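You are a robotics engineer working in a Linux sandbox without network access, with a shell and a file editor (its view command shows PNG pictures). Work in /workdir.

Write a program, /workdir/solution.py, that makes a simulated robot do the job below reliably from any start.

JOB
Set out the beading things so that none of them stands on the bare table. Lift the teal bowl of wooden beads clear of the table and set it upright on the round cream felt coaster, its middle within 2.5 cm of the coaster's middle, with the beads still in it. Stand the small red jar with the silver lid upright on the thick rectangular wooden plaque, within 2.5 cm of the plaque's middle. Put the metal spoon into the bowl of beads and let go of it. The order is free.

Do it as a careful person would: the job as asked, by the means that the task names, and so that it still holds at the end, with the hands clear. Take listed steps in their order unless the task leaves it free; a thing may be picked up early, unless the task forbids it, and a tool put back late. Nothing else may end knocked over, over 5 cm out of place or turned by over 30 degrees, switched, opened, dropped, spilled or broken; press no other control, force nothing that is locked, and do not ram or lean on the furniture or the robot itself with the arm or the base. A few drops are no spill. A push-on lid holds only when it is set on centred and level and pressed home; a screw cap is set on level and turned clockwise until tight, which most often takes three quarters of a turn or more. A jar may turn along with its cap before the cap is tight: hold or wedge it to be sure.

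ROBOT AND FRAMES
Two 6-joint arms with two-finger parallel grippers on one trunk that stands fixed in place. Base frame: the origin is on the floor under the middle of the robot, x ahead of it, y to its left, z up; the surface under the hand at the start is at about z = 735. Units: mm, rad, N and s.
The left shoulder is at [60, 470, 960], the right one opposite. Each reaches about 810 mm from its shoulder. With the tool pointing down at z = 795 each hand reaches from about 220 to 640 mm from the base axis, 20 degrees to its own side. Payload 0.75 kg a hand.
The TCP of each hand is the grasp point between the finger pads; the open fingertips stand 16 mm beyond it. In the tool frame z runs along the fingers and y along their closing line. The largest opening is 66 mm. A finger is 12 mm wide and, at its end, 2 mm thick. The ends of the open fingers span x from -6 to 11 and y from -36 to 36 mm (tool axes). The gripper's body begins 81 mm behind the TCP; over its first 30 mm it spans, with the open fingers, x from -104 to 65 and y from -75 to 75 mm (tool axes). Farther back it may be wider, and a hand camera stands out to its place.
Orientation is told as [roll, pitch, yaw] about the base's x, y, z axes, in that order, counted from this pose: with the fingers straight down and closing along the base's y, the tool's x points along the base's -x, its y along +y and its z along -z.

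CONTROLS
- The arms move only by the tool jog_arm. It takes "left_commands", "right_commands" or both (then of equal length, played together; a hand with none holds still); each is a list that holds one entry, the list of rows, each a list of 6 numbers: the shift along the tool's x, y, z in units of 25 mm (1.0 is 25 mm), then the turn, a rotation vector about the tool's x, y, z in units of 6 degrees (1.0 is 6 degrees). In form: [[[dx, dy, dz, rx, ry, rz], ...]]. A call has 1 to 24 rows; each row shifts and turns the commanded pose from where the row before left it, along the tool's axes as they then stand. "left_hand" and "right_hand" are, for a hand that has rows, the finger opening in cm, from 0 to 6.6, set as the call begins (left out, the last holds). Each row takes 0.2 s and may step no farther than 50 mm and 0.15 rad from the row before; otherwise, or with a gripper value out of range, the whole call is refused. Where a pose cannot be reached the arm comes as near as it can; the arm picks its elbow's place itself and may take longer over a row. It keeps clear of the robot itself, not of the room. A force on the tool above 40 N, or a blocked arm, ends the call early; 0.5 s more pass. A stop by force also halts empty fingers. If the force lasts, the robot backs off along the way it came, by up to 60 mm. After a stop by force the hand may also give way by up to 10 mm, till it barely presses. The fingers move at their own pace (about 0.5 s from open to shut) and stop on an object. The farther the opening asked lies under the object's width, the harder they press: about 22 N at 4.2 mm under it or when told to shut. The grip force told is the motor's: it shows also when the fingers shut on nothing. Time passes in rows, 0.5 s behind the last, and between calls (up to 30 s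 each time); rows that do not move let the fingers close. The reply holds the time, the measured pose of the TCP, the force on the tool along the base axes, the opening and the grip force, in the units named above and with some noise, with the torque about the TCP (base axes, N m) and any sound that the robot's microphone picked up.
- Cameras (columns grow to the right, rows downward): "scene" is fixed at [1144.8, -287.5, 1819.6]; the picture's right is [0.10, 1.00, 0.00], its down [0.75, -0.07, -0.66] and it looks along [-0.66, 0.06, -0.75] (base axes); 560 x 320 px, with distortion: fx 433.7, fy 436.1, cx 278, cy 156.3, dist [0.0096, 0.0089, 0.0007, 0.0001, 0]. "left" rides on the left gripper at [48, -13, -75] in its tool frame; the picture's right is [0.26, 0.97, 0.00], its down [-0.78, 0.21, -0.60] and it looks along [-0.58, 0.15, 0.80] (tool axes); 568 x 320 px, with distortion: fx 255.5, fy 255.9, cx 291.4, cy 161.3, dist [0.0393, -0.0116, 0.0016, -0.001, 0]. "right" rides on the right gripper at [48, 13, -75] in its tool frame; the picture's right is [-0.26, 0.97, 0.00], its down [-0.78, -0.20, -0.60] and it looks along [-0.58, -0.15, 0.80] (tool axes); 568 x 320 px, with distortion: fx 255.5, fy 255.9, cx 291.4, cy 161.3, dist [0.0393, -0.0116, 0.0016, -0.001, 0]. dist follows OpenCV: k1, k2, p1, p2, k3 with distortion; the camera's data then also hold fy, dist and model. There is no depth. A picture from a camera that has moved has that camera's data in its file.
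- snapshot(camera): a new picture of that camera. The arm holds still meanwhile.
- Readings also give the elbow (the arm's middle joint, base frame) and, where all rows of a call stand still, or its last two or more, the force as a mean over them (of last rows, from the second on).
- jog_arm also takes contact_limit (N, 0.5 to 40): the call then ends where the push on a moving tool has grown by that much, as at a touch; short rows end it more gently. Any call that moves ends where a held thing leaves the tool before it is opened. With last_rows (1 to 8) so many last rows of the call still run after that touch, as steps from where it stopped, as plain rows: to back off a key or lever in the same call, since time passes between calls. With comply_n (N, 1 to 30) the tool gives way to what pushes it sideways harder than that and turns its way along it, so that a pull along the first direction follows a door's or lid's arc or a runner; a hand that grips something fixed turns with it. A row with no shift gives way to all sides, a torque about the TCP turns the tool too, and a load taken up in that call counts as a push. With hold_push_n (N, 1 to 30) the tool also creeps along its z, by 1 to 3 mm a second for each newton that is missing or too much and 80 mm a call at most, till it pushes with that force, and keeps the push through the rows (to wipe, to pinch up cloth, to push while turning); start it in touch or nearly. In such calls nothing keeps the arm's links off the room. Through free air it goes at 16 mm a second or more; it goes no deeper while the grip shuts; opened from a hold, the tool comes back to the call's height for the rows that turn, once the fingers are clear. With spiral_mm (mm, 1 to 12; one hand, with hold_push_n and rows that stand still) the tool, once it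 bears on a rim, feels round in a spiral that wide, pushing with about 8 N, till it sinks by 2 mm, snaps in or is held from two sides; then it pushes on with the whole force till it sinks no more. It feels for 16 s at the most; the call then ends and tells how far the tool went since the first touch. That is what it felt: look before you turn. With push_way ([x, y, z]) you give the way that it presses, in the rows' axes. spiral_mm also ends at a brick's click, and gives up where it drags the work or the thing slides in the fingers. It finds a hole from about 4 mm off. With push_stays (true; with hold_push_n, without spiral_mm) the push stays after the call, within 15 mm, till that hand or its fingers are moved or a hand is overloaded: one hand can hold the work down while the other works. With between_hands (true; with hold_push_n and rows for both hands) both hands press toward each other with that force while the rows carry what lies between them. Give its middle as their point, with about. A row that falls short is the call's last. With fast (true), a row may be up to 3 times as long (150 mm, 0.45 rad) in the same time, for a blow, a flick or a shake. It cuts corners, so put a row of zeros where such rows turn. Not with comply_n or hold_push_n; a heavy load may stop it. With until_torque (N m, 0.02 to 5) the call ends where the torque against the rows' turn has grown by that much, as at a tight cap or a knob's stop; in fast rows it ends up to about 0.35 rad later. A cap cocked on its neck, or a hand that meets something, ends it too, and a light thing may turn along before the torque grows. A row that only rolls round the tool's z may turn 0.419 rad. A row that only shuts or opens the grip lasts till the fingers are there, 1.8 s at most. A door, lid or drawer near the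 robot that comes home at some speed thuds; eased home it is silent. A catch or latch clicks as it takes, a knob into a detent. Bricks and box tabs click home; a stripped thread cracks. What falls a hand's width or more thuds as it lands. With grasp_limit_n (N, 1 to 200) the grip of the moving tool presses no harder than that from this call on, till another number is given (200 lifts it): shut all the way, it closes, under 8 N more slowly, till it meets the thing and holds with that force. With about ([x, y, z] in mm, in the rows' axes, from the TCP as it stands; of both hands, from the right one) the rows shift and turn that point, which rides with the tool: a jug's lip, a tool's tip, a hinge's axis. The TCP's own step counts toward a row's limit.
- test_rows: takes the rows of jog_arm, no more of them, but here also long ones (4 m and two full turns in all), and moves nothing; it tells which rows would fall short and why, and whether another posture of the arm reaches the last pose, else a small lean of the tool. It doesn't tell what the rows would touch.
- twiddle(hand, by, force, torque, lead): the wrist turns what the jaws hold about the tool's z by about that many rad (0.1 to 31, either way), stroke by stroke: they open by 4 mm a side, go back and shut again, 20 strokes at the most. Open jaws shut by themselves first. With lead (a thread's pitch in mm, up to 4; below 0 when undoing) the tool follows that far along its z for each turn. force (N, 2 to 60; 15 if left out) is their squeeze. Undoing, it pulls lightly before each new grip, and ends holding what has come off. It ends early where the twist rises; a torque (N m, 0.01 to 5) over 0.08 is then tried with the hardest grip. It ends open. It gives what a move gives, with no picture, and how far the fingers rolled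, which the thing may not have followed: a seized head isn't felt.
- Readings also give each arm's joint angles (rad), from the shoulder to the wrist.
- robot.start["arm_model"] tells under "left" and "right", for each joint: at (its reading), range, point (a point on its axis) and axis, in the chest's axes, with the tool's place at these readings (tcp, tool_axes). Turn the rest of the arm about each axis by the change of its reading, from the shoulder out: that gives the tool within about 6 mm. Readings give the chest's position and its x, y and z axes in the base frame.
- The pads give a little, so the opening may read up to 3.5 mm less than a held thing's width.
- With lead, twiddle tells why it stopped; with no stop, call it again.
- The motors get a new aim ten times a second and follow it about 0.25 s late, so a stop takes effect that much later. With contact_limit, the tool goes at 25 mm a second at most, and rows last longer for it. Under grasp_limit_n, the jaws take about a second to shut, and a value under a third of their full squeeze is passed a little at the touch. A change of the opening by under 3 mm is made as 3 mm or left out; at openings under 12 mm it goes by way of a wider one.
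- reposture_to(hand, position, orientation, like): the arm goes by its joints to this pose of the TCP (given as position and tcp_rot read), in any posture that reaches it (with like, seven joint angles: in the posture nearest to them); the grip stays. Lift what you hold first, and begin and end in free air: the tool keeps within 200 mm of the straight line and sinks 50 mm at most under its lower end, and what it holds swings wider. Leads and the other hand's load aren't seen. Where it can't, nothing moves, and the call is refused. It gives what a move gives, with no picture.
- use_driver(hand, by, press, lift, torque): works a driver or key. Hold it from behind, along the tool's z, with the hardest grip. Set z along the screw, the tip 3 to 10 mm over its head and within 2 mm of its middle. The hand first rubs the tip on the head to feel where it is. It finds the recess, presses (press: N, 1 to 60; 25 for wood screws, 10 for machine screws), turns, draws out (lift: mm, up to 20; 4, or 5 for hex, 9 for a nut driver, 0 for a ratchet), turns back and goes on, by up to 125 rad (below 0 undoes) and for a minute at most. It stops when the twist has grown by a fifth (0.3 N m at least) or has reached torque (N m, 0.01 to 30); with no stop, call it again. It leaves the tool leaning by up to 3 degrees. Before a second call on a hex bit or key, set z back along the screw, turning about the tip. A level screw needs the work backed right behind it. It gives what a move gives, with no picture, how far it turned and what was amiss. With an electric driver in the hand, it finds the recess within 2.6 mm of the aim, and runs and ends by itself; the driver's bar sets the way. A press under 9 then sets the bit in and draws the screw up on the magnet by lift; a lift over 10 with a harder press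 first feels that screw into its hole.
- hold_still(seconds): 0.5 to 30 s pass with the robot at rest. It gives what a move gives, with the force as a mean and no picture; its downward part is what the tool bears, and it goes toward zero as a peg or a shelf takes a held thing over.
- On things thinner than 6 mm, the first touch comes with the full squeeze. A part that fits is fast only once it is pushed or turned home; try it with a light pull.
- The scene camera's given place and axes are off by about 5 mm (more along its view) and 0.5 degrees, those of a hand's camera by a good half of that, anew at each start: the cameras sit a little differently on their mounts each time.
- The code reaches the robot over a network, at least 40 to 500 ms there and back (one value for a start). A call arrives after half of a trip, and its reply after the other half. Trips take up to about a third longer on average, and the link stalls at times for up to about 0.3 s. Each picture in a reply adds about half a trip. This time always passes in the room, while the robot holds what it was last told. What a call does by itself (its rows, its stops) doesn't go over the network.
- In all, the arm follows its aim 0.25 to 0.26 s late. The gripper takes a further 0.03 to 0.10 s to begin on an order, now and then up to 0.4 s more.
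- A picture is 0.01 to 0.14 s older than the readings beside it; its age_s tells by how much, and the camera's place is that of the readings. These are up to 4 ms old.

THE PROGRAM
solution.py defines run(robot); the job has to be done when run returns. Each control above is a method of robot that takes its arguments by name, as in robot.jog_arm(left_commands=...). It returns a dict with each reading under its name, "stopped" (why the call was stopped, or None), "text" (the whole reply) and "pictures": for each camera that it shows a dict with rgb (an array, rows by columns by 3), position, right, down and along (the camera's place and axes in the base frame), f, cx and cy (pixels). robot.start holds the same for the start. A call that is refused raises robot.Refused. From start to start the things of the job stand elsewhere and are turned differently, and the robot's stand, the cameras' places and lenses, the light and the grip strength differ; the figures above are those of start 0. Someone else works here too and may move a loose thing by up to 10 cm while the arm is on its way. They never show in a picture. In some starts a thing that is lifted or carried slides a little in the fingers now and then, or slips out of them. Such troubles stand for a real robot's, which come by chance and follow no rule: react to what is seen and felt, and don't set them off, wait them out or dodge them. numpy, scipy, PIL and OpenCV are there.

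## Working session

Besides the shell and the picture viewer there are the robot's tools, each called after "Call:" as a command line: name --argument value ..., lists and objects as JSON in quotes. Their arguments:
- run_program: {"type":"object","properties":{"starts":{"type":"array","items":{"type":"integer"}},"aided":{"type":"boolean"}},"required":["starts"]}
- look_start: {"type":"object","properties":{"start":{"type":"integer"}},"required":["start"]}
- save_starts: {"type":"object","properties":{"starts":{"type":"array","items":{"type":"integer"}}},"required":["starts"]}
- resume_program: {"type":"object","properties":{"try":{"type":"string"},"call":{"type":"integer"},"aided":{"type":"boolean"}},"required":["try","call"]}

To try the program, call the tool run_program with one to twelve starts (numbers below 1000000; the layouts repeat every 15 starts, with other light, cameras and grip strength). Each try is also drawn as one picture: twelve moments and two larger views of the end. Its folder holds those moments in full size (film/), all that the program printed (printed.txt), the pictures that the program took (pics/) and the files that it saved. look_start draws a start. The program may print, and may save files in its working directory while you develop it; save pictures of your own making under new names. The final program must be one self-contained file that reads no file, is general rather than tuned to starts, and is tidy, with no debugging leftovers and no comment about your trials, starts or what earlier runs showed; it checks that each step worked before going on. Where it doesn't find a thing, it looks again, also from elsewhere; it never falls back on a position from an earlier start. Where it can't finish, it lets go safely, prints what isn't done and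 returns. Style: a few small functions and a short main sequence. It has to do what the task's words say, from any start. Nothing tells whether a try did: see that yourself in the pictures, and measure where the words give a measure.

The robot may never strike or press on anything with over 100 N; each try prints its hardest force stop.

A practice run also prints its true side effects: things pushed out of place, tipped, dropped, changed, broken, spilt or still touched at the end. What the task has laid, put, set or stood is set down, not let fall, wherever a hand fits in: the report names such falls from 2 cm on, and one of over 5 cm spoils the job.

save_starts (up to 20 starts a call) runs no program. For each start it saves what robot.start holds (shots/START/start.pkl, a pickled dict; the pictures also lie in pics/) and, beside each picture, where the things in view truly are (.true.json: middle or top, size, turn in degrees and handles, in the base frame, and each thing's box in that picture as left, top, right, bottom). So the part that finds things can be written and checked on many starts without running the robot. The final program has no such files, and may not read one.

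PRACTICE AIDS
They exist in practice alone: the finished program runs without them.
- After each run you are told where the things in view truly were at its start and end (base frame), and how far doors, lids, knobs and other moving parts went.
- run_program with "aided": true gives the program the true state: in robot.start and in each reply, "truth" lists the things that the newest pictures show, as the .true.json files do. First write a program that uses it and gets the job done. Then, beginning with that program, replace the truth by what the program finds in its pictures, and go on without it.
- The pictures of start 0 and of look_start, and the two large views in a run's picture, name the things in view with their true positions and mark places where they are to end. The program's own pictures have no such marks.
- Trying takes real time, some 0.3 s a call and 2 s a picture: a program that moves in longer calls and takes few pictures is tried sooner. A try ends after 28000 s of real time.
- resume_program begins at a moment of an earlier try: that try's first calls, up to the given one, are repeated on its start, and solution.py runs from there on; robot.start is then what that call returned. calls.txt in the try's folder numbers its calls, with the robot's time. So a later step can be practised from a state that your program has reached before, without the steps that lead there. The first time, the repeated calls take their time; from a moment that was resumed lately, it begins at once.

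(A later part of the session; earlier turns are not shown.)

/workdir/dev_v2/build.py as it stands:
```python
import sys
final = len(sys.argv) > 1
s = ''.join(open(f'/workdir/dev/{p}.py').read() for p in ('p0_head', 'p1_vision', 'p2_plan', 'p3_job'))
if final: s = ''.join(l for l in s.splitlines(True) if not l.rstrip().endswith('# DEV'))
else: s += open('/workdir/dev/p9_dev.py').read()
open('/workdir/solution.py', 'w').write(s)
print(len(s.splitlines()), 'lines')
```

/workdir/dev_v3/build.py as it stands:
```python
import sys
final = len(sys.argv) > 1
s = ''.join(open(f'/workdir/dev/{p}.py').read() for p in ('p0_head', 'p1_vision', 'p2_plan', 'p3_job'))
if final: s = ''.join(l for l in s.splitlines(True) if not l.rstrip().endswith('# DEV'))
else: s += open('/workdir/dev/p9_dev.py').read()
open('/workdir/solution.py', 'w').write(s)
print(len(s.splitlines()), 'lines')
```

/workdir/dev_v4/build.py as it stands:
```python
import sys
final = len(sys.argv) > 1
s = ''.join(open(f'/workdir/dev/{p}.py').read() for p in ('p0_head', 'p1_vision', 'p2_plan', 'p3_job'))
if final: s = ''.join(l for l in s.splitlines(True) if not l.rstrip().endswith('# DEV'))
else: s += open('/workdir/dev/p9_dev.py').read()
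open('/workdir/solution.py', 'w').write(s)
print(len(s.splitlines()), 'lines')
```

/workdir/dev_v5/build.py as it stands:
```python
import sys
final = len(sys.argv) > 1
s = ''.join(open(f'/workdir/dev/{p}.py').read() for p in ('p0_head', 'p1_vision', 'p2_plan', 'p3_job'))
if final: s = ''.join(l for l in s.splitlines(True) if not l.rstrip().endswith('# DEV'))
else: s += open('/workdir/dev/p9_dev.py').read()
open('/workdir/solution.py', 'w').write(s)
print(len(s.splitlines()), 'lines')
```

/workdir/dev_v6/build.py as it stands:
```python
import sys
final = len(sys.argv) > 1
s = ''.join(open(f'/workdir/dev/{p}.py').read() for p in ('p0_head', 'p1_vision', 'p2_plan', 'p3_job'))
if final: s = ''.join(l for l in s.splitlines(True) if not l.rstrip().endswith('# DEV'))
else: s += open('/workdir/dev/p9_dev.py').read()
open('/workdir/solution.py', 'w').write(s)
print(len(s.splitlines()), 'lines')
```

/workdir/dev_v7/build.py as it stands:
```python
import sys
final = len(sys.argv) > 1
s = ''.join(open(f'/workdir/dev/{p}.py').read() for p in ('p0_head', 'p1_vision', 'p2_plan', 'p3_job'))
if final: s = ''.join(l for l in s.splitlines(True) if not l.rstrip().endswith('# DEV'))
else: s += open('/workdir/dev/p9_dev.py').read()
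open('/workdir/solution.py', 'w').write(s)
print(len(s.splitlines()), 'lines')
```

Call:
run_program --starts '[120,121,122,123,124,125,126,127]'

```text
start 120: the program ran to its end; ended at 270 s after 230 calls; force stops 0; side effects: none; picture: runs/030_start120/film.png
truly, at the start (base frame, mm): wood bead bowl middle [299.0, -23.0, 763.0], turned 97.0 degrees; wool coaster middle [448.0, -294.0, 741.0], turned 2.0 degrees; bead jar middle [460.0, -418.0, 768.0], turned 44.0 degrees; wooden plaque middle [547.0, -147.0, 743.0], turned -171.0 degrees; bead spoon middle [424.0, -110.0, 742.0], turned -96.0 degrees; black caddy cup middle [537.0, 197.0, 827.0], turned -90.0 degrees; felt pen middle [535.0, 282.0, 860.0], turned -90.0 degrees; felt pen middle [587.0, 273.0, 860.0], turned -90.0 degrees; black caddy cup middle [643.0, 168.0, 827.0], turned -90.0 degrees; turning tool caddy basket middle [604.0, 236.0, 804.0], turned to -0.0 degrees (shut 0.0, open 360.0); felt pen middle [544.0, 334.0, 860.0], turned -90.0 degrees; black caddy cup middle [565.0, 303.0, 827.0], turned -90.0 degrees; felt pen middle [641.0, 253.0, 860.0], turned -90.0 degrees; felt pen middle [596.0, 324.0, 860.0], turned -90.0 degrees; felt pen middle [693.0, 244.0, 860.0], turned -90.0 degrees; felt pen middle [651.0, 305.0, 860.0], turned -90.0 degrees
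truly, at the end (base frame, mm): wood bead bowl middle [443.0, -301.0, 775.0], turned 134.0 degrees; wool coaster middle [448.0, -294.0, 741.0], turned 2.0 degrees; bead jar middle [546.0, -146.0, 784.0], turned 149.0 degrees; wooden plaque middle [547.0, -147.0, 743.0], turned -171.0 degrees; bead spoon middle [424.0, -307.0, 790.0], turned 32.0 degrees; felt pen middle [544.0, 334.0, 860.0], turned -90.0 degrees; felt pen middle [535.0, 282.0, 860.0], turned -90.0 degrees; felt pen middle [596.0, 324.0, 860.0], turned -90.0 degrees; black caddy cup middle [565.0, 303.0, 827.0], turned -90.0 degrees; felt pen middle [587.0, 273.0, 860.0], turned -90.0 degrees; felt pen middle [651.0, 305.0, 860.0], turned -90.0 degrees; black caddy cup middle [537.0, 197.0, 827.0], turned -90.0 degrees; felt pen middle [641.0, 253.0, 860.0], turned -90.0 degrees; turning tool caddy basket middle [604.0, 236.0, 804.0], turned to -0.0 degrees (shut 0.0, open 360.0)
truly, parts that move: turning tool caddy basket turns from 0 (shut) to 360 (open) degrees: -0 at the start, -0 to -0 on the way, -0 at the end

start 121: the program ran to its end; ended at 275 s after 221 calls; force stops 0; side effects: none; picture: runs/030_start121/film.png
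truly, at the start (base frame, mm): wood bead bowl middle [326.0, 11.0, 763.0], turned -151.0 degrees; wool coaster middle [325.0, -173.0, 741.0], turned 108.0 degrees; bead jar middle [328.0, -291.0, 768.0], turned 145.0 degrees; wooden plaque middle [523.0, -280.0, 743.0], turned 125.0 degrees; bead spoon middle [568.0, -46.0, 742.0], turned 5.0 degrees; black caddy cup middle [537.0, 197.0, 827.0], turned -90.0 degrees; felt pen middle [535.0, 282.0, 860.0], turned -90.0 degrees; felt pen middle [587.0, 273.0, 860.0], turned -90.0 degrees; black caddy cup middle [643.0, 168.0, 827.0], turned -90.0 degrees; turning tool caddy basket middle [604.0, 236.0, 804.0], turned to -0.0 degrees (shut 0.0, open 360.0); felt pen middle [544.0, 334.0, 860.0], turned -90.0 degrees; black caddy cup middle [565.0, 303.0, 827.0], turned -90.0 degrees; felt pen middle [641.0, 253.0, 860.0], turned -90.0 degrees; felt pen middle [596.0, 324.0, 860.0], turned -90.0 degrees; felt pen middle [693.0, 244.0, 860.0], turned -90.0 degrees; felt pen middle [651.0, 305.0, 860.0], turned -90.0 degrees
truly, at the end (base frame, mm): wood bead bowl middle [332.0, -187.0, 775.0], turned -75.0 degrees; wool coaster middle [325.0, -173.0, 741.0], turned 108.0 degrees; bead jar middle [518.0, -288.0, 784.0], turned 130.0 degrees; wooden plaque middle [523.0, -280.0, 743.0], turned 126.0 degrees; bead spoon middle [332.0, -220.0, 793.0], turned 86.0 degrees; felt pen middle [544.0, 334.0, 860.0], turned -90.0 degrees; felt pen middle [535.0, 282.0, 860.0], turned -90.0 degrees; felt pen middle [596.0, 324.0, 860.0], turned -90.0 degrees; black caddy cup middle [565.0, 303.0, 827.0], turned -90.0 degrees; felt pen middle [587.0, 273.0, 860.0], turned -90.0 degrees; felt pen middle [651.0, 305.0, 860.0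], turned -90.0 degrees; black caddy cup middle [537.0, 197.0, 827.0], turned -90.0 degrees; felt pen middle [641.0, 253.0, 860.0], turned -90.0 degrees; turning tool caddy basket middle [604.0, 236.0, 804.0], turned to -0.0 degrees (shut 0.0, open 360.0)
truly, parts that move: turning tool caddy basket turns from 0 (shut) to 360 (open) degrees: -0 at the start, -0 to -0 on the way, -0 at the end

start 122: the program ran to its end; ended at 312 s after 233 calls; force stops 0; side effects: none; picture: runs/030_start122/film.png
truly, at the start (base frame, mm): wood bead bowl middle [348.0, 48.0, 763.0], turned -63.0 degrees; wool coaster middle [321.0, -213.0, 741.0], turned -146.0 degrees; bead jar middle [400.0, -335.0, 768.0], turned -38.0 degrees; wooden plaque middle [555.0, -266.0, 743.0], turned 100.0 degrees; bead spoon middle [521.0, -1.0, 742.0], turned 106.0 degrees; black caddy cup middle [537.0, 247.0, 827.0], turned -90.0 degrees; felt pen middle [535.0, 332.0, 860.0], turned -90.0 degrees; black caddy cup middle [643.0, 218.0, 827.0], turned -90.0 degrees; felt pen middle [587.0, 322.0, 860.0], turned -91.0 degrees; turning tool caddy basket middle [604.0, 285.0, 804.0], turned to -0.0 degrees (shut 0.0, open 360.0); felt pen middle [641.0, 303.0, 860.0], turned -90.0 degrees; black caddy cup middle [566.0, 353.0, 827.0], turned -90.0 degrees; felt pen middle [544.0, 384.0, 860.0], turned -91.0 degrees; turning tool caddy middle [604.0, 285.0, 743.0], turned -90.0 degrees; felt pen middle [596.0, 374.0, 860.0], turned -90.0 degrees; paint bottle middle [750.0, -5.0, 784.0], turned -140.0 degrees
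truly, at the end (base frame, mm): wood bead bowl middle [320.0, -219.0, 775.0], turned -10.0 degrees; wool coaster middle [321.0, -213.0, 741.0], turned -146.0 degrees; bead jar middle [556.0, -269.0, 784.0], turned -54.0 degrees; wooden plaque middle [555.0, -266.0, 743.0], turned 100.0 degrees; bead spoon middle [302.0, -237.0, 790.0], turned 45.0 degrees; felt pen middle [544.0, 384.0, 860.0], turned -91.0 degrees; felt pen middle [535.0, 332.0, 860.0], turned -90.0 degrees; felt pen middle [596.0, 374.0, 860.0], turned -90.0 degrees; felt pen middle [587.0, 322.0, 860.0], turned -91.0 degrees; black caddy cup middle [566.0, 353.0, 827.0], turned -90.0 degrees; black caddy cup middle [537.0, 247.0, 827.0], turned -90.0 degrees; felt pen middle [641.0, 303.0, 860.0], turned -90.0 degrees; turning tool caddy basket middle [604.0, 285.0, 804.0], turned to -0.0 degrees (shut 0.0, open 360.0); black caddy cup middle [672.0, 324.0, 827.0], turned -90.0 degrees; felt pen middle [693.0, 294.0, 860.0], turned -91.0 degrees; chipboard picture postcard middle [580.0, -610.0, 736.0], turned -90.0 degrees
truly, parts that move: turning tool caddy basket turns from 0 (shut) to 360 (open) degrees: -0 at the start, -0 to -0 on the way, -0 at the end
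Trying again: the jar is not where it should be

start 123: the program ran to its end; ended at 361 s after 316 calls; force stops 0; side effects: none; picture: runs/030_start123/film.png
truly, at the start (base frame, mm): wood bead bowl middle [340.0, 50.0, 763.0], turned -146.0 degrees; wool coaster middle [312.0, -185.0, 741.0], turned -180.0 degrees; bead jar middle [419.0, -302.0, 768.0], turned 38.0 degrees; wooden plaque middle [583.0, -27.0, 743.0], turned 16.0 degrees; bead spoon middle [530.0, 110.0, 742.0], turned 148.0 degrees; black caddy cup middle [587.0, 297.0, 827.0], turned -90.0 degrees; felt pen middle [585.0, 382.0, 860.0], turned -90.0 degrees; felt pen middle [637.0, 372.0, 860.0], turned -91.0 degrees; felt pen middle [595.0, 434.0, 860.0], turned -91.0 degrees; black caddy cup middle [693.0, 268.0, 827.0], turned -90.0 degrees; turning tool caddy basket middle [654.0, 335.0, 804.0], turned to -0.0 degrees (shut 0.0, open 360.0); black caddy cup middle [616.0, 403.0, 827.0], turned -90.0 degrees
truly, at the end (base frame, mm): wood bead bowl middle [321.0, -186.0, 775.0], turned -103.0 degrees; wool coaster middle [312.0, -185.0, 741.0], turned -180.0 degrees; bead jar middle [584.0, -33.0, 784.0], turned -35.0 degrees; wooden plaque middle [583.0, -27.0, 743.0], turned 16.0 degrees; bead spoon middle [311.0, -200.0, 791.0], turned 45.0 degrees; felt pen middle [585.0, 382.0, 860.0], turned -90.0 degrees; felt pen middle [595.0, 434.0, 860.0], turned -91.0 degrees; felt pen middle [637.0, 372.0, 860.0], turned -91.0 degrees; felt pen middle [646.0, 424.0, 860.0], turned -90.0 degrees; black caddy cup middle [616.0, 403.0, 827.0], turned -90.0 degrees; black caddy cup middle [587.0, 297.0, 827.0], turned -90.0 degrees; felt pen middle [701.0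, 405.0, 860.0], turned -91.0 degrees; felt pen middle [691.0, 353.0, 860.0], turned -90.0 degrees; turning tool caddy basket middle [654.0, 335.0, 804.0], turned to -0.0 degrees (shut 0.0, open 360.0)
truly, parts that move: turning tool caddy basket turns from 0 (shut) to 360 (open) degrees: -0 at the start, -0 to -0 on the way, -0 at the end

start 124: the program ran to its end; ended at 360 s after 301 calls; force stops 1, the hardest at 53 N; side effects: none; picture: runs/030_start124/film.png
truly, at the start (base frame, mm): wood bead bowl middle [298.0, -53.0, 763.0], turned 6.0 degrees; wool coaster middle [305.0, -221.0, 741.0], turned -180.0 degrees; bead jar middle [387.0, -343.0, 768.0], turned 24.0 degrees; wooden plaque middle [587.0, -216.0, 743.0], turned -100.0 degrees; bead spoon middle [560.0, 134.0, 742.0], turned -131.0 degrees; chipboard picture postcard middle [580.0, -560.0, 736.0], turned -90.0 degrees; black caddy cup middle [537.0, 297.0, 827.0], turned -90.0 degrees; black caddy cup middle [643.0, 268.0, 827.0], turned -90.0 degrees; felt pen middle [535.0, 382.0, 860.0], turned -90.0 degrees; chipboard postcard middle [520.0, -720.0, 736.0], turned -90.0 degrees; felt pen middle [587.0, 372.0, 860.0], turned -91.0 degrees; turning tool caddy basket middle [604.0, 335.0, 804.0], turned to -0.0 degrees (shut 0.0, open 360.0); washi tape middle [752.0, -553.0, 757.0], turned -50.0 degrees; paint bottle middle [750.0, 45.0, 784.0], turned -140.0 degrees; felt pen middle [641.0, 353.0, 860.0], turned -90.0 degrees; washi tape middle [750.0, -550.0, 742.0], turned -90.0 degrees
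truly, at the end (base frame, mm): wood bead bowl middle [305.0, -230.0, 775.0], turned 29.0 degrees; wool coaster middle [305.0, -221.0, 741.0], turned -180.0 degrees; bead jar middle [584.0, -217.0, 784.0], turned 129.0 degrees; wooden plaque middle [587.0, -216.0, 743.0], turned -100.0 degrees; bead spoon middle [279.0, -251.0, 793.0], turned 44.0 degrees; felt pen middle [535.0, 382.0, 860.0], turned -90.0 degrees; felt pen middle [545.0, 434.0, 860.0], turned -91.0 degrees; felt pen middle [587.0, 372.0, 860.0], turned -91.0 degrees; felt pen middle [596.0, 424.0, 860.0], turned -90.0 degrees; black caddy cup middle [566.0, 403.0, 827.0], turned -90.0 degrees; black caddy cup middle [537.0, 297.0, 827.0], turned -90.0 degrees; felt pen middle [651.0, 405.0, 860.0], turned -91.0 degrees; felt pen middle [641.0, 353.0, 860.0], turned -90.0 degrees; turning tool caddy basket middle [604.0, 335.0, 804.0], turned to -0.0 degrees (shut 0.0, open 360.0); chipboard picture postcard middle [580.0, -560.0, 736.0], turned -90.0 degrees; felt pen middle [703.0, 395.0, 860.0], turned -90.0 degrees
truly, parts that move: turning tool caddy basket turns from 0 (shut) to 360 (open) degrees: -0 at the start, -0 to -0 on the way, -0 at the end

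start 125: the program ran to its end; ended at 478 s after 358 calls; force stops 1, the hardest at 48 N; side effects: none; picture: runs/030_start125/film.png
truly, at the start (base frame, mm): wood bead bowl middle [285.0, -38.0, 763.0], turned 135.0 degrees; wool coaster middle [395.0, -351.0, 741.0], turned 103.0 degrees; bead jar middle [278.0, -415.0, 768.0], turned 141.0 degrees; wooden plaque middle [537.0, -281.0, 743.0], turned 17.0 degrees; bead spoon middle [527.0, 30.0, 742.0], turned -85.0 degrees; black caddy cup middle [537.0, 197.0, 827.0], turned -90.0 degrees; felt pen middle [535.0, 282.0, 860.0], turned -90.0 degrees; black caddy cup middle [643.0, 168.0, 827.0], turned -90.0 degrees; felt pen middle [587.0, 272.0, 860.0], turned -91.0 degrees; turning tool caddy basket middle [604.0, 235.0, 804.0], turned to -0.0 degrees (shut 0.0, open 360.0); felt pen middle [641.0, 253.0, 860.0], turned -90.0 degrees; felt pen middle [544.0, 334.0, 860.0], turned -91.0 degrees; black caddy cup middle [566.0, 303.0, 827.0], turned -90.0 degrees; felt pen middle [596.0, 324.0, 860.0], turned -90.0 degrees; felt pen middle [693.0, 244.0, 860.0], turned -91.0 degrees; felt pen middle [651.0, 305.0, 860.0], turned -91.0 degrees
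truly, at the end (base frame, mm): wood bead bowl middle [396.0, -354.0, 775.0], turned 137.0 degrees; bead jar middle [531.0, -283.0, 784.0], turned 64.0 degrees; wooden plaque middle [537.0, -281.0, 743.0], turned 17.0 degrees; bead spoon middle [359.0, -362.0, 794.0], turned 17.0 degrees; felt pen middle [544.0, 334.0, 860.0], turned -91.0 degrees; felt pen middle [535.0, 282.0, 860.0], turned -90.0 degrees; felt pen middle [596.0, 324.0, 860.0], turned -90.0 degrees; black caddy cup middle [566.0, 303.0, 827.0], turned -90.0 degrees; felt pen middle [587.0, 272.0, 860.0], turned -91.0 degrees; felt pen middle [651.0, 305.0, 860.0], turned -91.0 degrees; black caddy cup middle [537.0, 197.0, 827.0], turned -90.0 degrees; felt pen middle [641.0, 253.0, 860.0], turned -90.0 degrees; turning tool caddy basket middle [604.0, 235.0, 804.0], turned to -0.0 degrees (shut 0.0, open 360.0)
truly, parts that move: turning tool caddy basket turns from 0 (shut) to 360 (open) degrees: -0 at the start, -0 to -0 on the way, -0 at the end

start 126: the program ran to its end; ended at 374 s after 251 calls; force stops 0; side effects: none; picture: runs/030_start126/film.png
truly, at the start (base frame, mm): wood bead bowl middle [425.0, 157.0, 763.0], turned 83.0 degrees; wool coaster middle [334.0, -93.0, 741.0], turned -17.0 degrees; bead jar middle [525.0, -238.0, 768.0], turned -59.0 degrees; wooden plaque middle [573.0, -57.0, 743.0], turned -76.0 degrees; bead spoon middle [583.0, 160.0, 742.0], turned 66.0 degrees; black caddy cup middle [587.0, 347.0, 827.0], turned -90.0 degrees
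truly, at the end (base frame, mm): wood bead bowl middle [329.0, -96.0, 775.0], turned -20.0 degrees; wool coaster middle [334.0, -94.0, 741.0], turned -17.0 degrees; bead jar middle [567.0, -53.0, 784.0], turned 35.0 degrees; wooden plaque middle [573.0, -57.0, 743.0], turned -76.0 degrees; bead spoon middle [298.0, -96.0, 792.0], turned 25.0 degrees; black caddy cup middle [587.0, 347.0, 827.0], turned -90.0 degrees; turning tool caddy basket middle [654.0, 386.0, 804.0], turned to -0.0 degrees (shut 0.0, open 360.0)
truly, parts that move: turning tool caddy basket turns from 0 (shut) to 360 (open) degrees: -0 at the start, -0 to -0 on the way, -0 at the end

start 127: the program ran to its end; ended at 385 s after 307 calls; force stops 0; side effects: none; picture: runs/030_start127/film.png
truly, at the start (base frame, mm): wood bead bowl middle [389.0, 100.0, 763.0], turned -157.0 degrees; wool coaster middle [371.0, -93.0, 741.0], turned 80.0 degrees; bead jar middle [384.0, -213.0, 768.0], turned -56.0 degrees; wooden plaque middle [604.0, -260.0, 743.0], turned -117.0 degrees; bead spoon middle [639.0, -87.0, 742.0], turned -151.0 degrees; black caddy cup middle [637.0, 297.0, 827.0], turned -90.0 degrees; felt pen middle [635.0, 382.0, 860.0], turned -90.0 degrees
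truly, at the end (base frame, mm): wood bead bowl middle [460.0, -140.0, 775.0], turned 108.0 degrees; wool coaster middle [455.0, -135.0, 741.0], turned 81.0 degrees; bead jar middle [609.0, -264.0, 784.0], turned -160.0 degrees; wooden plaque middle [604.0, -260.0, 743.0], turned -117.0 degrees; bead spoon middle [482.0, -162.0, 790.0], turned 131.0 degrees; felt pen middle [635.0, 382.0, 860.0], turned -90.0 degrees; felt pen middle [687.0, 373.0, 860.0], turned -90.0 degrees; black caddy cup middle [665.0, 403.0, 827.0], turned -90.0 degrees; black caddy cup middle [637.0, 297.0, 827.0], turned -90.0 degrees
truly, parts that move: turning tool caddy basket turns from 0 (shut) to 360 (open) degrees: -0 at the start, -0 to -0 on the way, -0 at the end
Trying again: what is left is out of sight or out of reach
```

```bash
cd /workdir/runs; head -5 030_start124/calls.txt | cut -c1-250; for r in 124 125; do grep -n -i "stop" -B4 -A3 030_start$r/calls.txt | cut -c1-260; done; ls 030_start125/film
```

```text
1 6.7 s jog_arm
2 10.5 s jog_arm
3 14.4 s jog_arm
4 14.5 s snapshot
5 19.8 s jog_arm
00_0s.png
01_32s.png
02_56s.png
03_84s.png
04_104s.png
05_150s.png
06_179s.png
07_235s.png
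08_289s.png
09_378s.png
10_437s.png
11_478s.png
```

View /workdir/runs/030_start125/film.png

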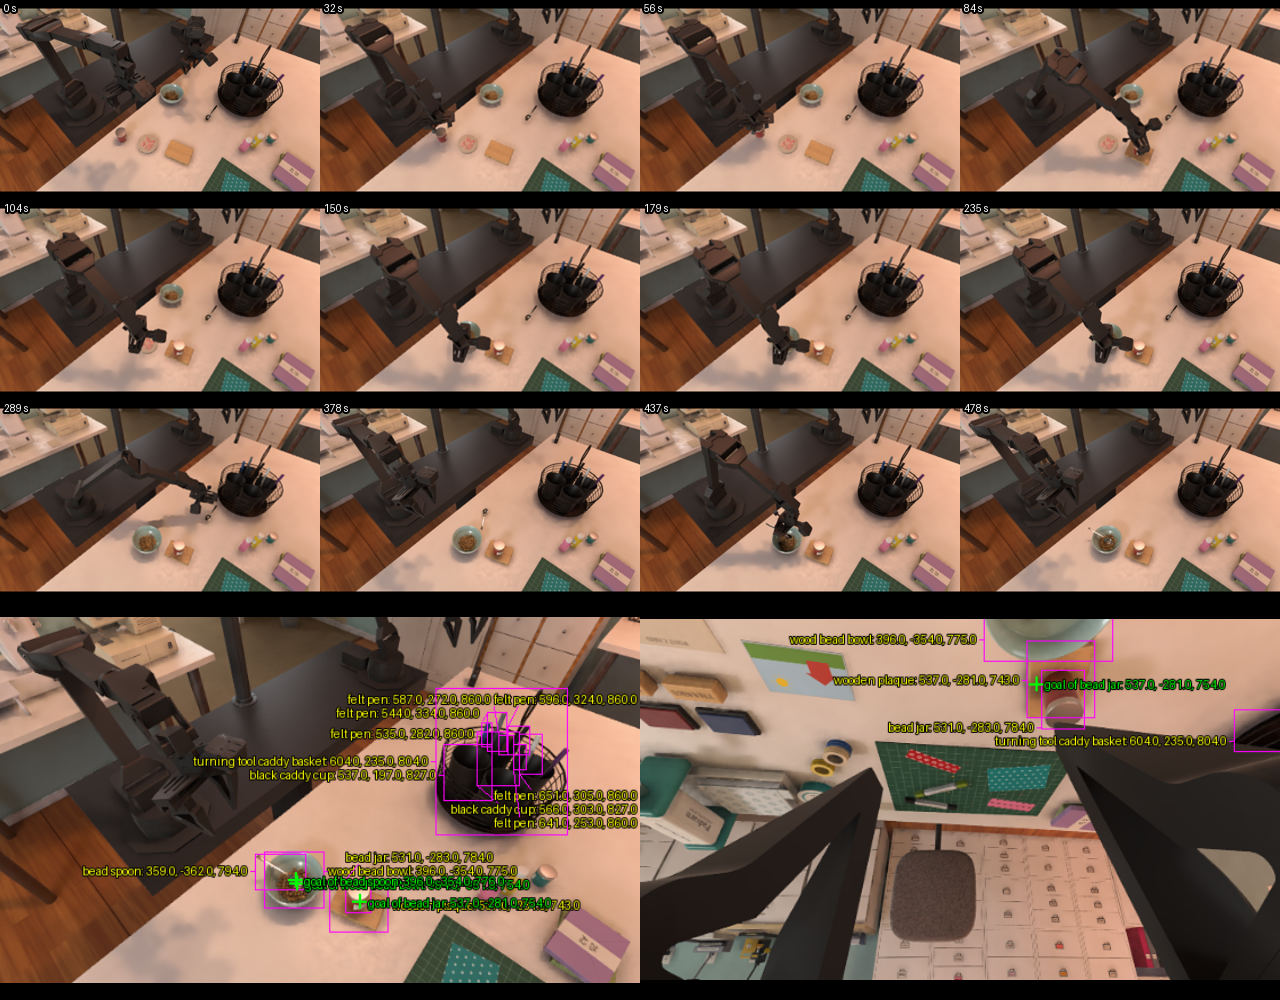

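View /workdir/runs/030_start127/film.png

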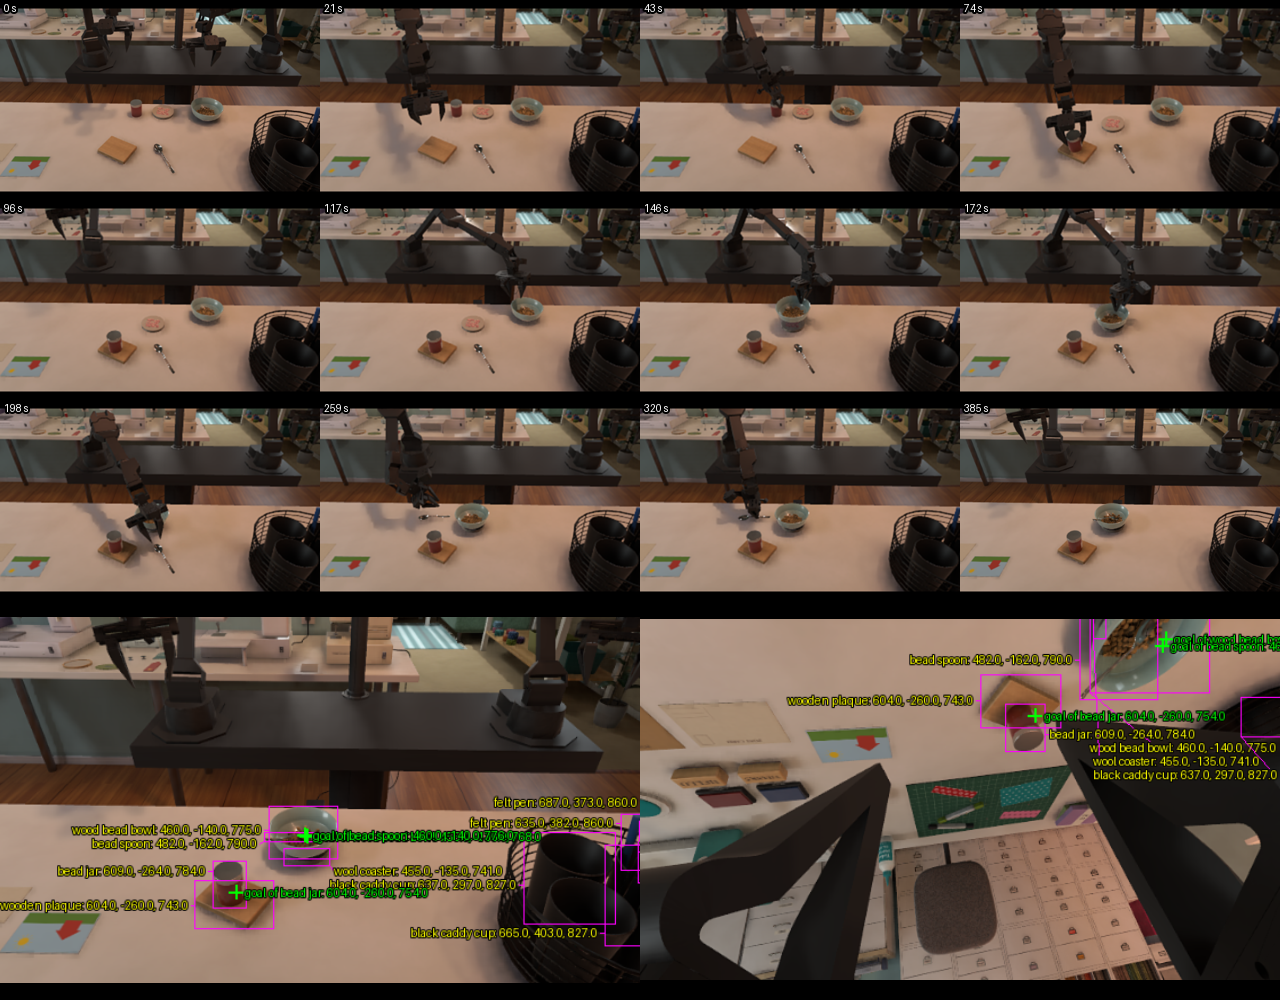

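```bash
cd /workdir; python dev/build.py
```

```text
1014 lines
```

Call:
run_program --starts '[124,125,127]' --aided true

```text
start 124: the program ran to its end; ended at 369 s after 297 calls; force stops 0; side effects: none; picture: runs/031_start124/film.png
truly, at the start (base frame, mm): wood bead bowl middle [298.0, -53.0, 763.0], turned 6.0 degrees; wool coaster middle [305.0, -221.0, 741.0], turned -180.0 degrees; bead jar middle [387.0, -343.0, 768.0], turned 24.0 degrees; wooden plaque middle [587.0, -216.0, 743.0], turned -100.0 degrees; bead spoon middle [560.0, 134.0, 742.0], turned -131.0 degrees; chipboard picture postcard middle [580.0, -560.0, 736.0], turned -90.0 degrees; black caddy cup middle [537.0, 297.0, 827.0], turned -90.0 degrees; black caddy cup middle [643.0, 268.0, 827.0], turned -90.0 degrees; felt pen middle [535.0, 382.0, 860.0], turned -90.0 degrees; chipboard postcard middle [520.0, -720.0, 736.0], turned -90.0 degrees; felt pen middle [587.0, 372.0, 860.0], turned -91.0 degrees; turning tool caddy basket middle [604.0, 335.0, 804.0], turned to -0.0 degrees (shut 0.0, open 360.0); washi tape middle [752.0, -553.0, 757.0], turned -50.0 degrees; paint bottle middle [750.0, 45.0, 784.0], turned -140.0 degrees; felt pen middle [641.0, 353.0, 860.0], turned -90.0 degrees; washi tape middle [750.0, -550.0, 742.0], turned -90.0 degrees
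truly, at the end (base frame, mm): wood bead bowl middle [303.0, -231.0, 775.0], turned 27.0 degrees; wool coaster middle [305.0, -221.0, 741.0], turned -180.0 degrees; bead jar middle [585.0, -216.0, 784.0], turned 129.0 degrees; wooden plaque middle [587.0, -216.0, 743.0], turned -100.0 degrees; bead spoon middle [283.0, -255.0, 793.0], turned 43.0 degrees; felt pen middle [535.0, 382.0, 860.0], turned -90.0 degrees; felt pen middle [545.0, 434.0, 860.0], turned -91.0 degrees; felt pen middle [587.0, 372.0, 860.0], turned -91.0 degrees; felt pen middle [596.0, 424.0, 860.0], turned -90.0 degrees; black caddy cup middle [566.0, 403.0, 827.0], turned -90.0 degrees; black caddy cup middle [537.0, 297.0, 827.0], turned -90.0 degrees; felt pen middle [651.0, 405.0, 860.0], turned -91.0 degrees; felt pen middle [641.0, 353.0, 860.0], turned -90.0 degrees; turning tool caddy basket middle [604.0, 335.0, 804.0], turned to -0.0 degrees (shut 0.0, open 360.0); chipboard picture postcard middle [580.0, -560.0, 736.0], turned -90.0 degrees; black caddy cup middle [672.0, 374.0, 827.0], turned -90.0 degrees
truly, parts that move: turning tool caddy basket turns from 0 (shut) to 360 (open) degrees: -0 at the start, -0 to -0 on the way, -0 at the end

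start 125: the program ran to its end; ended at 394 s after 288 calls; force stops 1, the hardest at 48 N; side effects: none; picture: runs/031_start125/film.png
truly, at the start (base frame, mm): wood bead bowl middle [285.0, -38.0, 763.0], turned 135.0 degrees; wool coaster middle [395.0, -351.0, 741.0], turned 103.0 degrees; bead jar middle [278.0, -415.0, 768.0], turned 141.0 degrees; wooden plaque middle [537.0, -281.0, 743.0], turned 17.0 degrees; bead spoon middle [527.0, 30.0, 742.0], turned -85.0 degrees; black caddy cup middle [537.0, 197.0, 827.0], turned -90.0 degrees; felt pen middle [535.0, 282.0, 860.0], turned -90.0 degrees; black caddy cup middle [643.0, 168.0, 827.0], turned -90.0 degrees; felt pen middle [587.0, 272.0, 860.0], turned -91.0 degrees; turning tool caddy basket middle [604.0, 235.0, 804.0], turned to -0.0 degrees (shut 0.0, open 360.0); felt pen middle [641.0, 253.0, 860.0], turned -90.0 degrees; felt pen middle [544.0, 334.0, 860.0], turned -91.0 degrees; black caddy cup middle [566.0, 303.0, 827.0], turned -90.0 degrees; felt pen middle [596.0, 324.0, 860.0], turned -90.0 degrees; felt pen middle [693.0, 244.0, 860.0], turned -91.0 degrees; felt pen middle [651.0, 305.0, 860.0], turned -91.0 degrees
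truly, at the end (base frame, mm): wood bead bowl middle [389.0, -360.0, 775.0], turned 129.0 degrees; wool coaster middle [395.0, -351.0, 741.0], turned 103.0 degrees; bead jar middle [530.0, -288.0, 784.0], turned 65.0 degrees; wooden plaque middle [537.0, -281.0, 743.0], turned 17.0 degrees; bead spoon middle [359.0, -368.0, 791.0], turned 19.0 degrees; felt pen middle [544.0, 334.0, 860.0], turned -91.0 degrees; felt pen middle [535.0, 282.0, 860.0], turned -90.0 degrees; felt pen middle [596.0, 324.0, 860.0], turned -90.0 degrees; black caddy cup middle [566.0, 303.0, 827.0], turned -90.0 degrees; felt pen middle [587.0, 272.0, 860.0], turned -91.0 degrees; felt pen middle [651.0, 305.0, 860.0], turned -91.0 degrees; black caddy cup middle [537.0, 197.0, 827.0], turned -90.0 degrees; felt pen middle [641.0, 253.0, 860.0], turned -90.0 degrees; turning tool caddy basket middle [604.0, 235.0, 804.0], turned to -0.0 degrees (shut 0.0, open 360.0)
truly, parts that move: turning tool caddy basket turns from 0 (shut) to 360 (open) degrees: -0 at the start, -0 to -0 on the way, -0 at the end

start 127: the program ran to its end; ended at 501 s after 315 calls; force stops 1, the hardest at 50 N; side effects: bead spoon on the floor; picture: runs/031_start127/film.png
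truly, at the start (base frame, mm): wood bead bowl middle [389.0, 100.0, 763.0], turned -157.0 degrees; wool coaster middle [371.0, -93.0, 741.0], turned 80.0 degrees; bead jar middle [384.0, -213.0, 768.0], turned -56.0 degrees; wooden plaque middle [604.0, -260.0, 743.0], turned -117.0 degrees; bead spoon middle [639.0, -87.0, 742.0], turned -151.0 degrees; black caddy cup middle [637.0, 297.0, 827.0], turned -90.0 degrees; felt pen middle [635.0, 382.0, 860.0], turned -90.0 degrees
truly, at the end (base frame, mm): wood bead bowl middle [375.0, -97.0, 775.0], turned 132.0 degrees; wool coaster middle [371.0, -94.0, 741.0], turned 80.0 degrees; bead jar middle [608.0, -264.0, 784.0], turned -160.0 degrees; wooden plaque middle [604.0, -260.0, 743.0], turned -117.0 degrees; felt pen middle [635.0, 382.0, 860.0], turned -90.0 degrees; felt pen middle [687.0, 373.0, 860.0], turned -90.0 degrees; black caddy cup middle [665.0, 403.0, 827.0], turned -90.0 degrees; felt pen middle [696.0, 424.0, 860.0], turned -90.0 degrees; black caddy cup middle [637.0, 297.0, 827.0], turned -90.0 degrees
truly, parts that move: turning tool caddy basket turns from 0 (shut) to 360 (open) degrees: -0 at the start, -0 to -0 on the way, -0 at the end
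```

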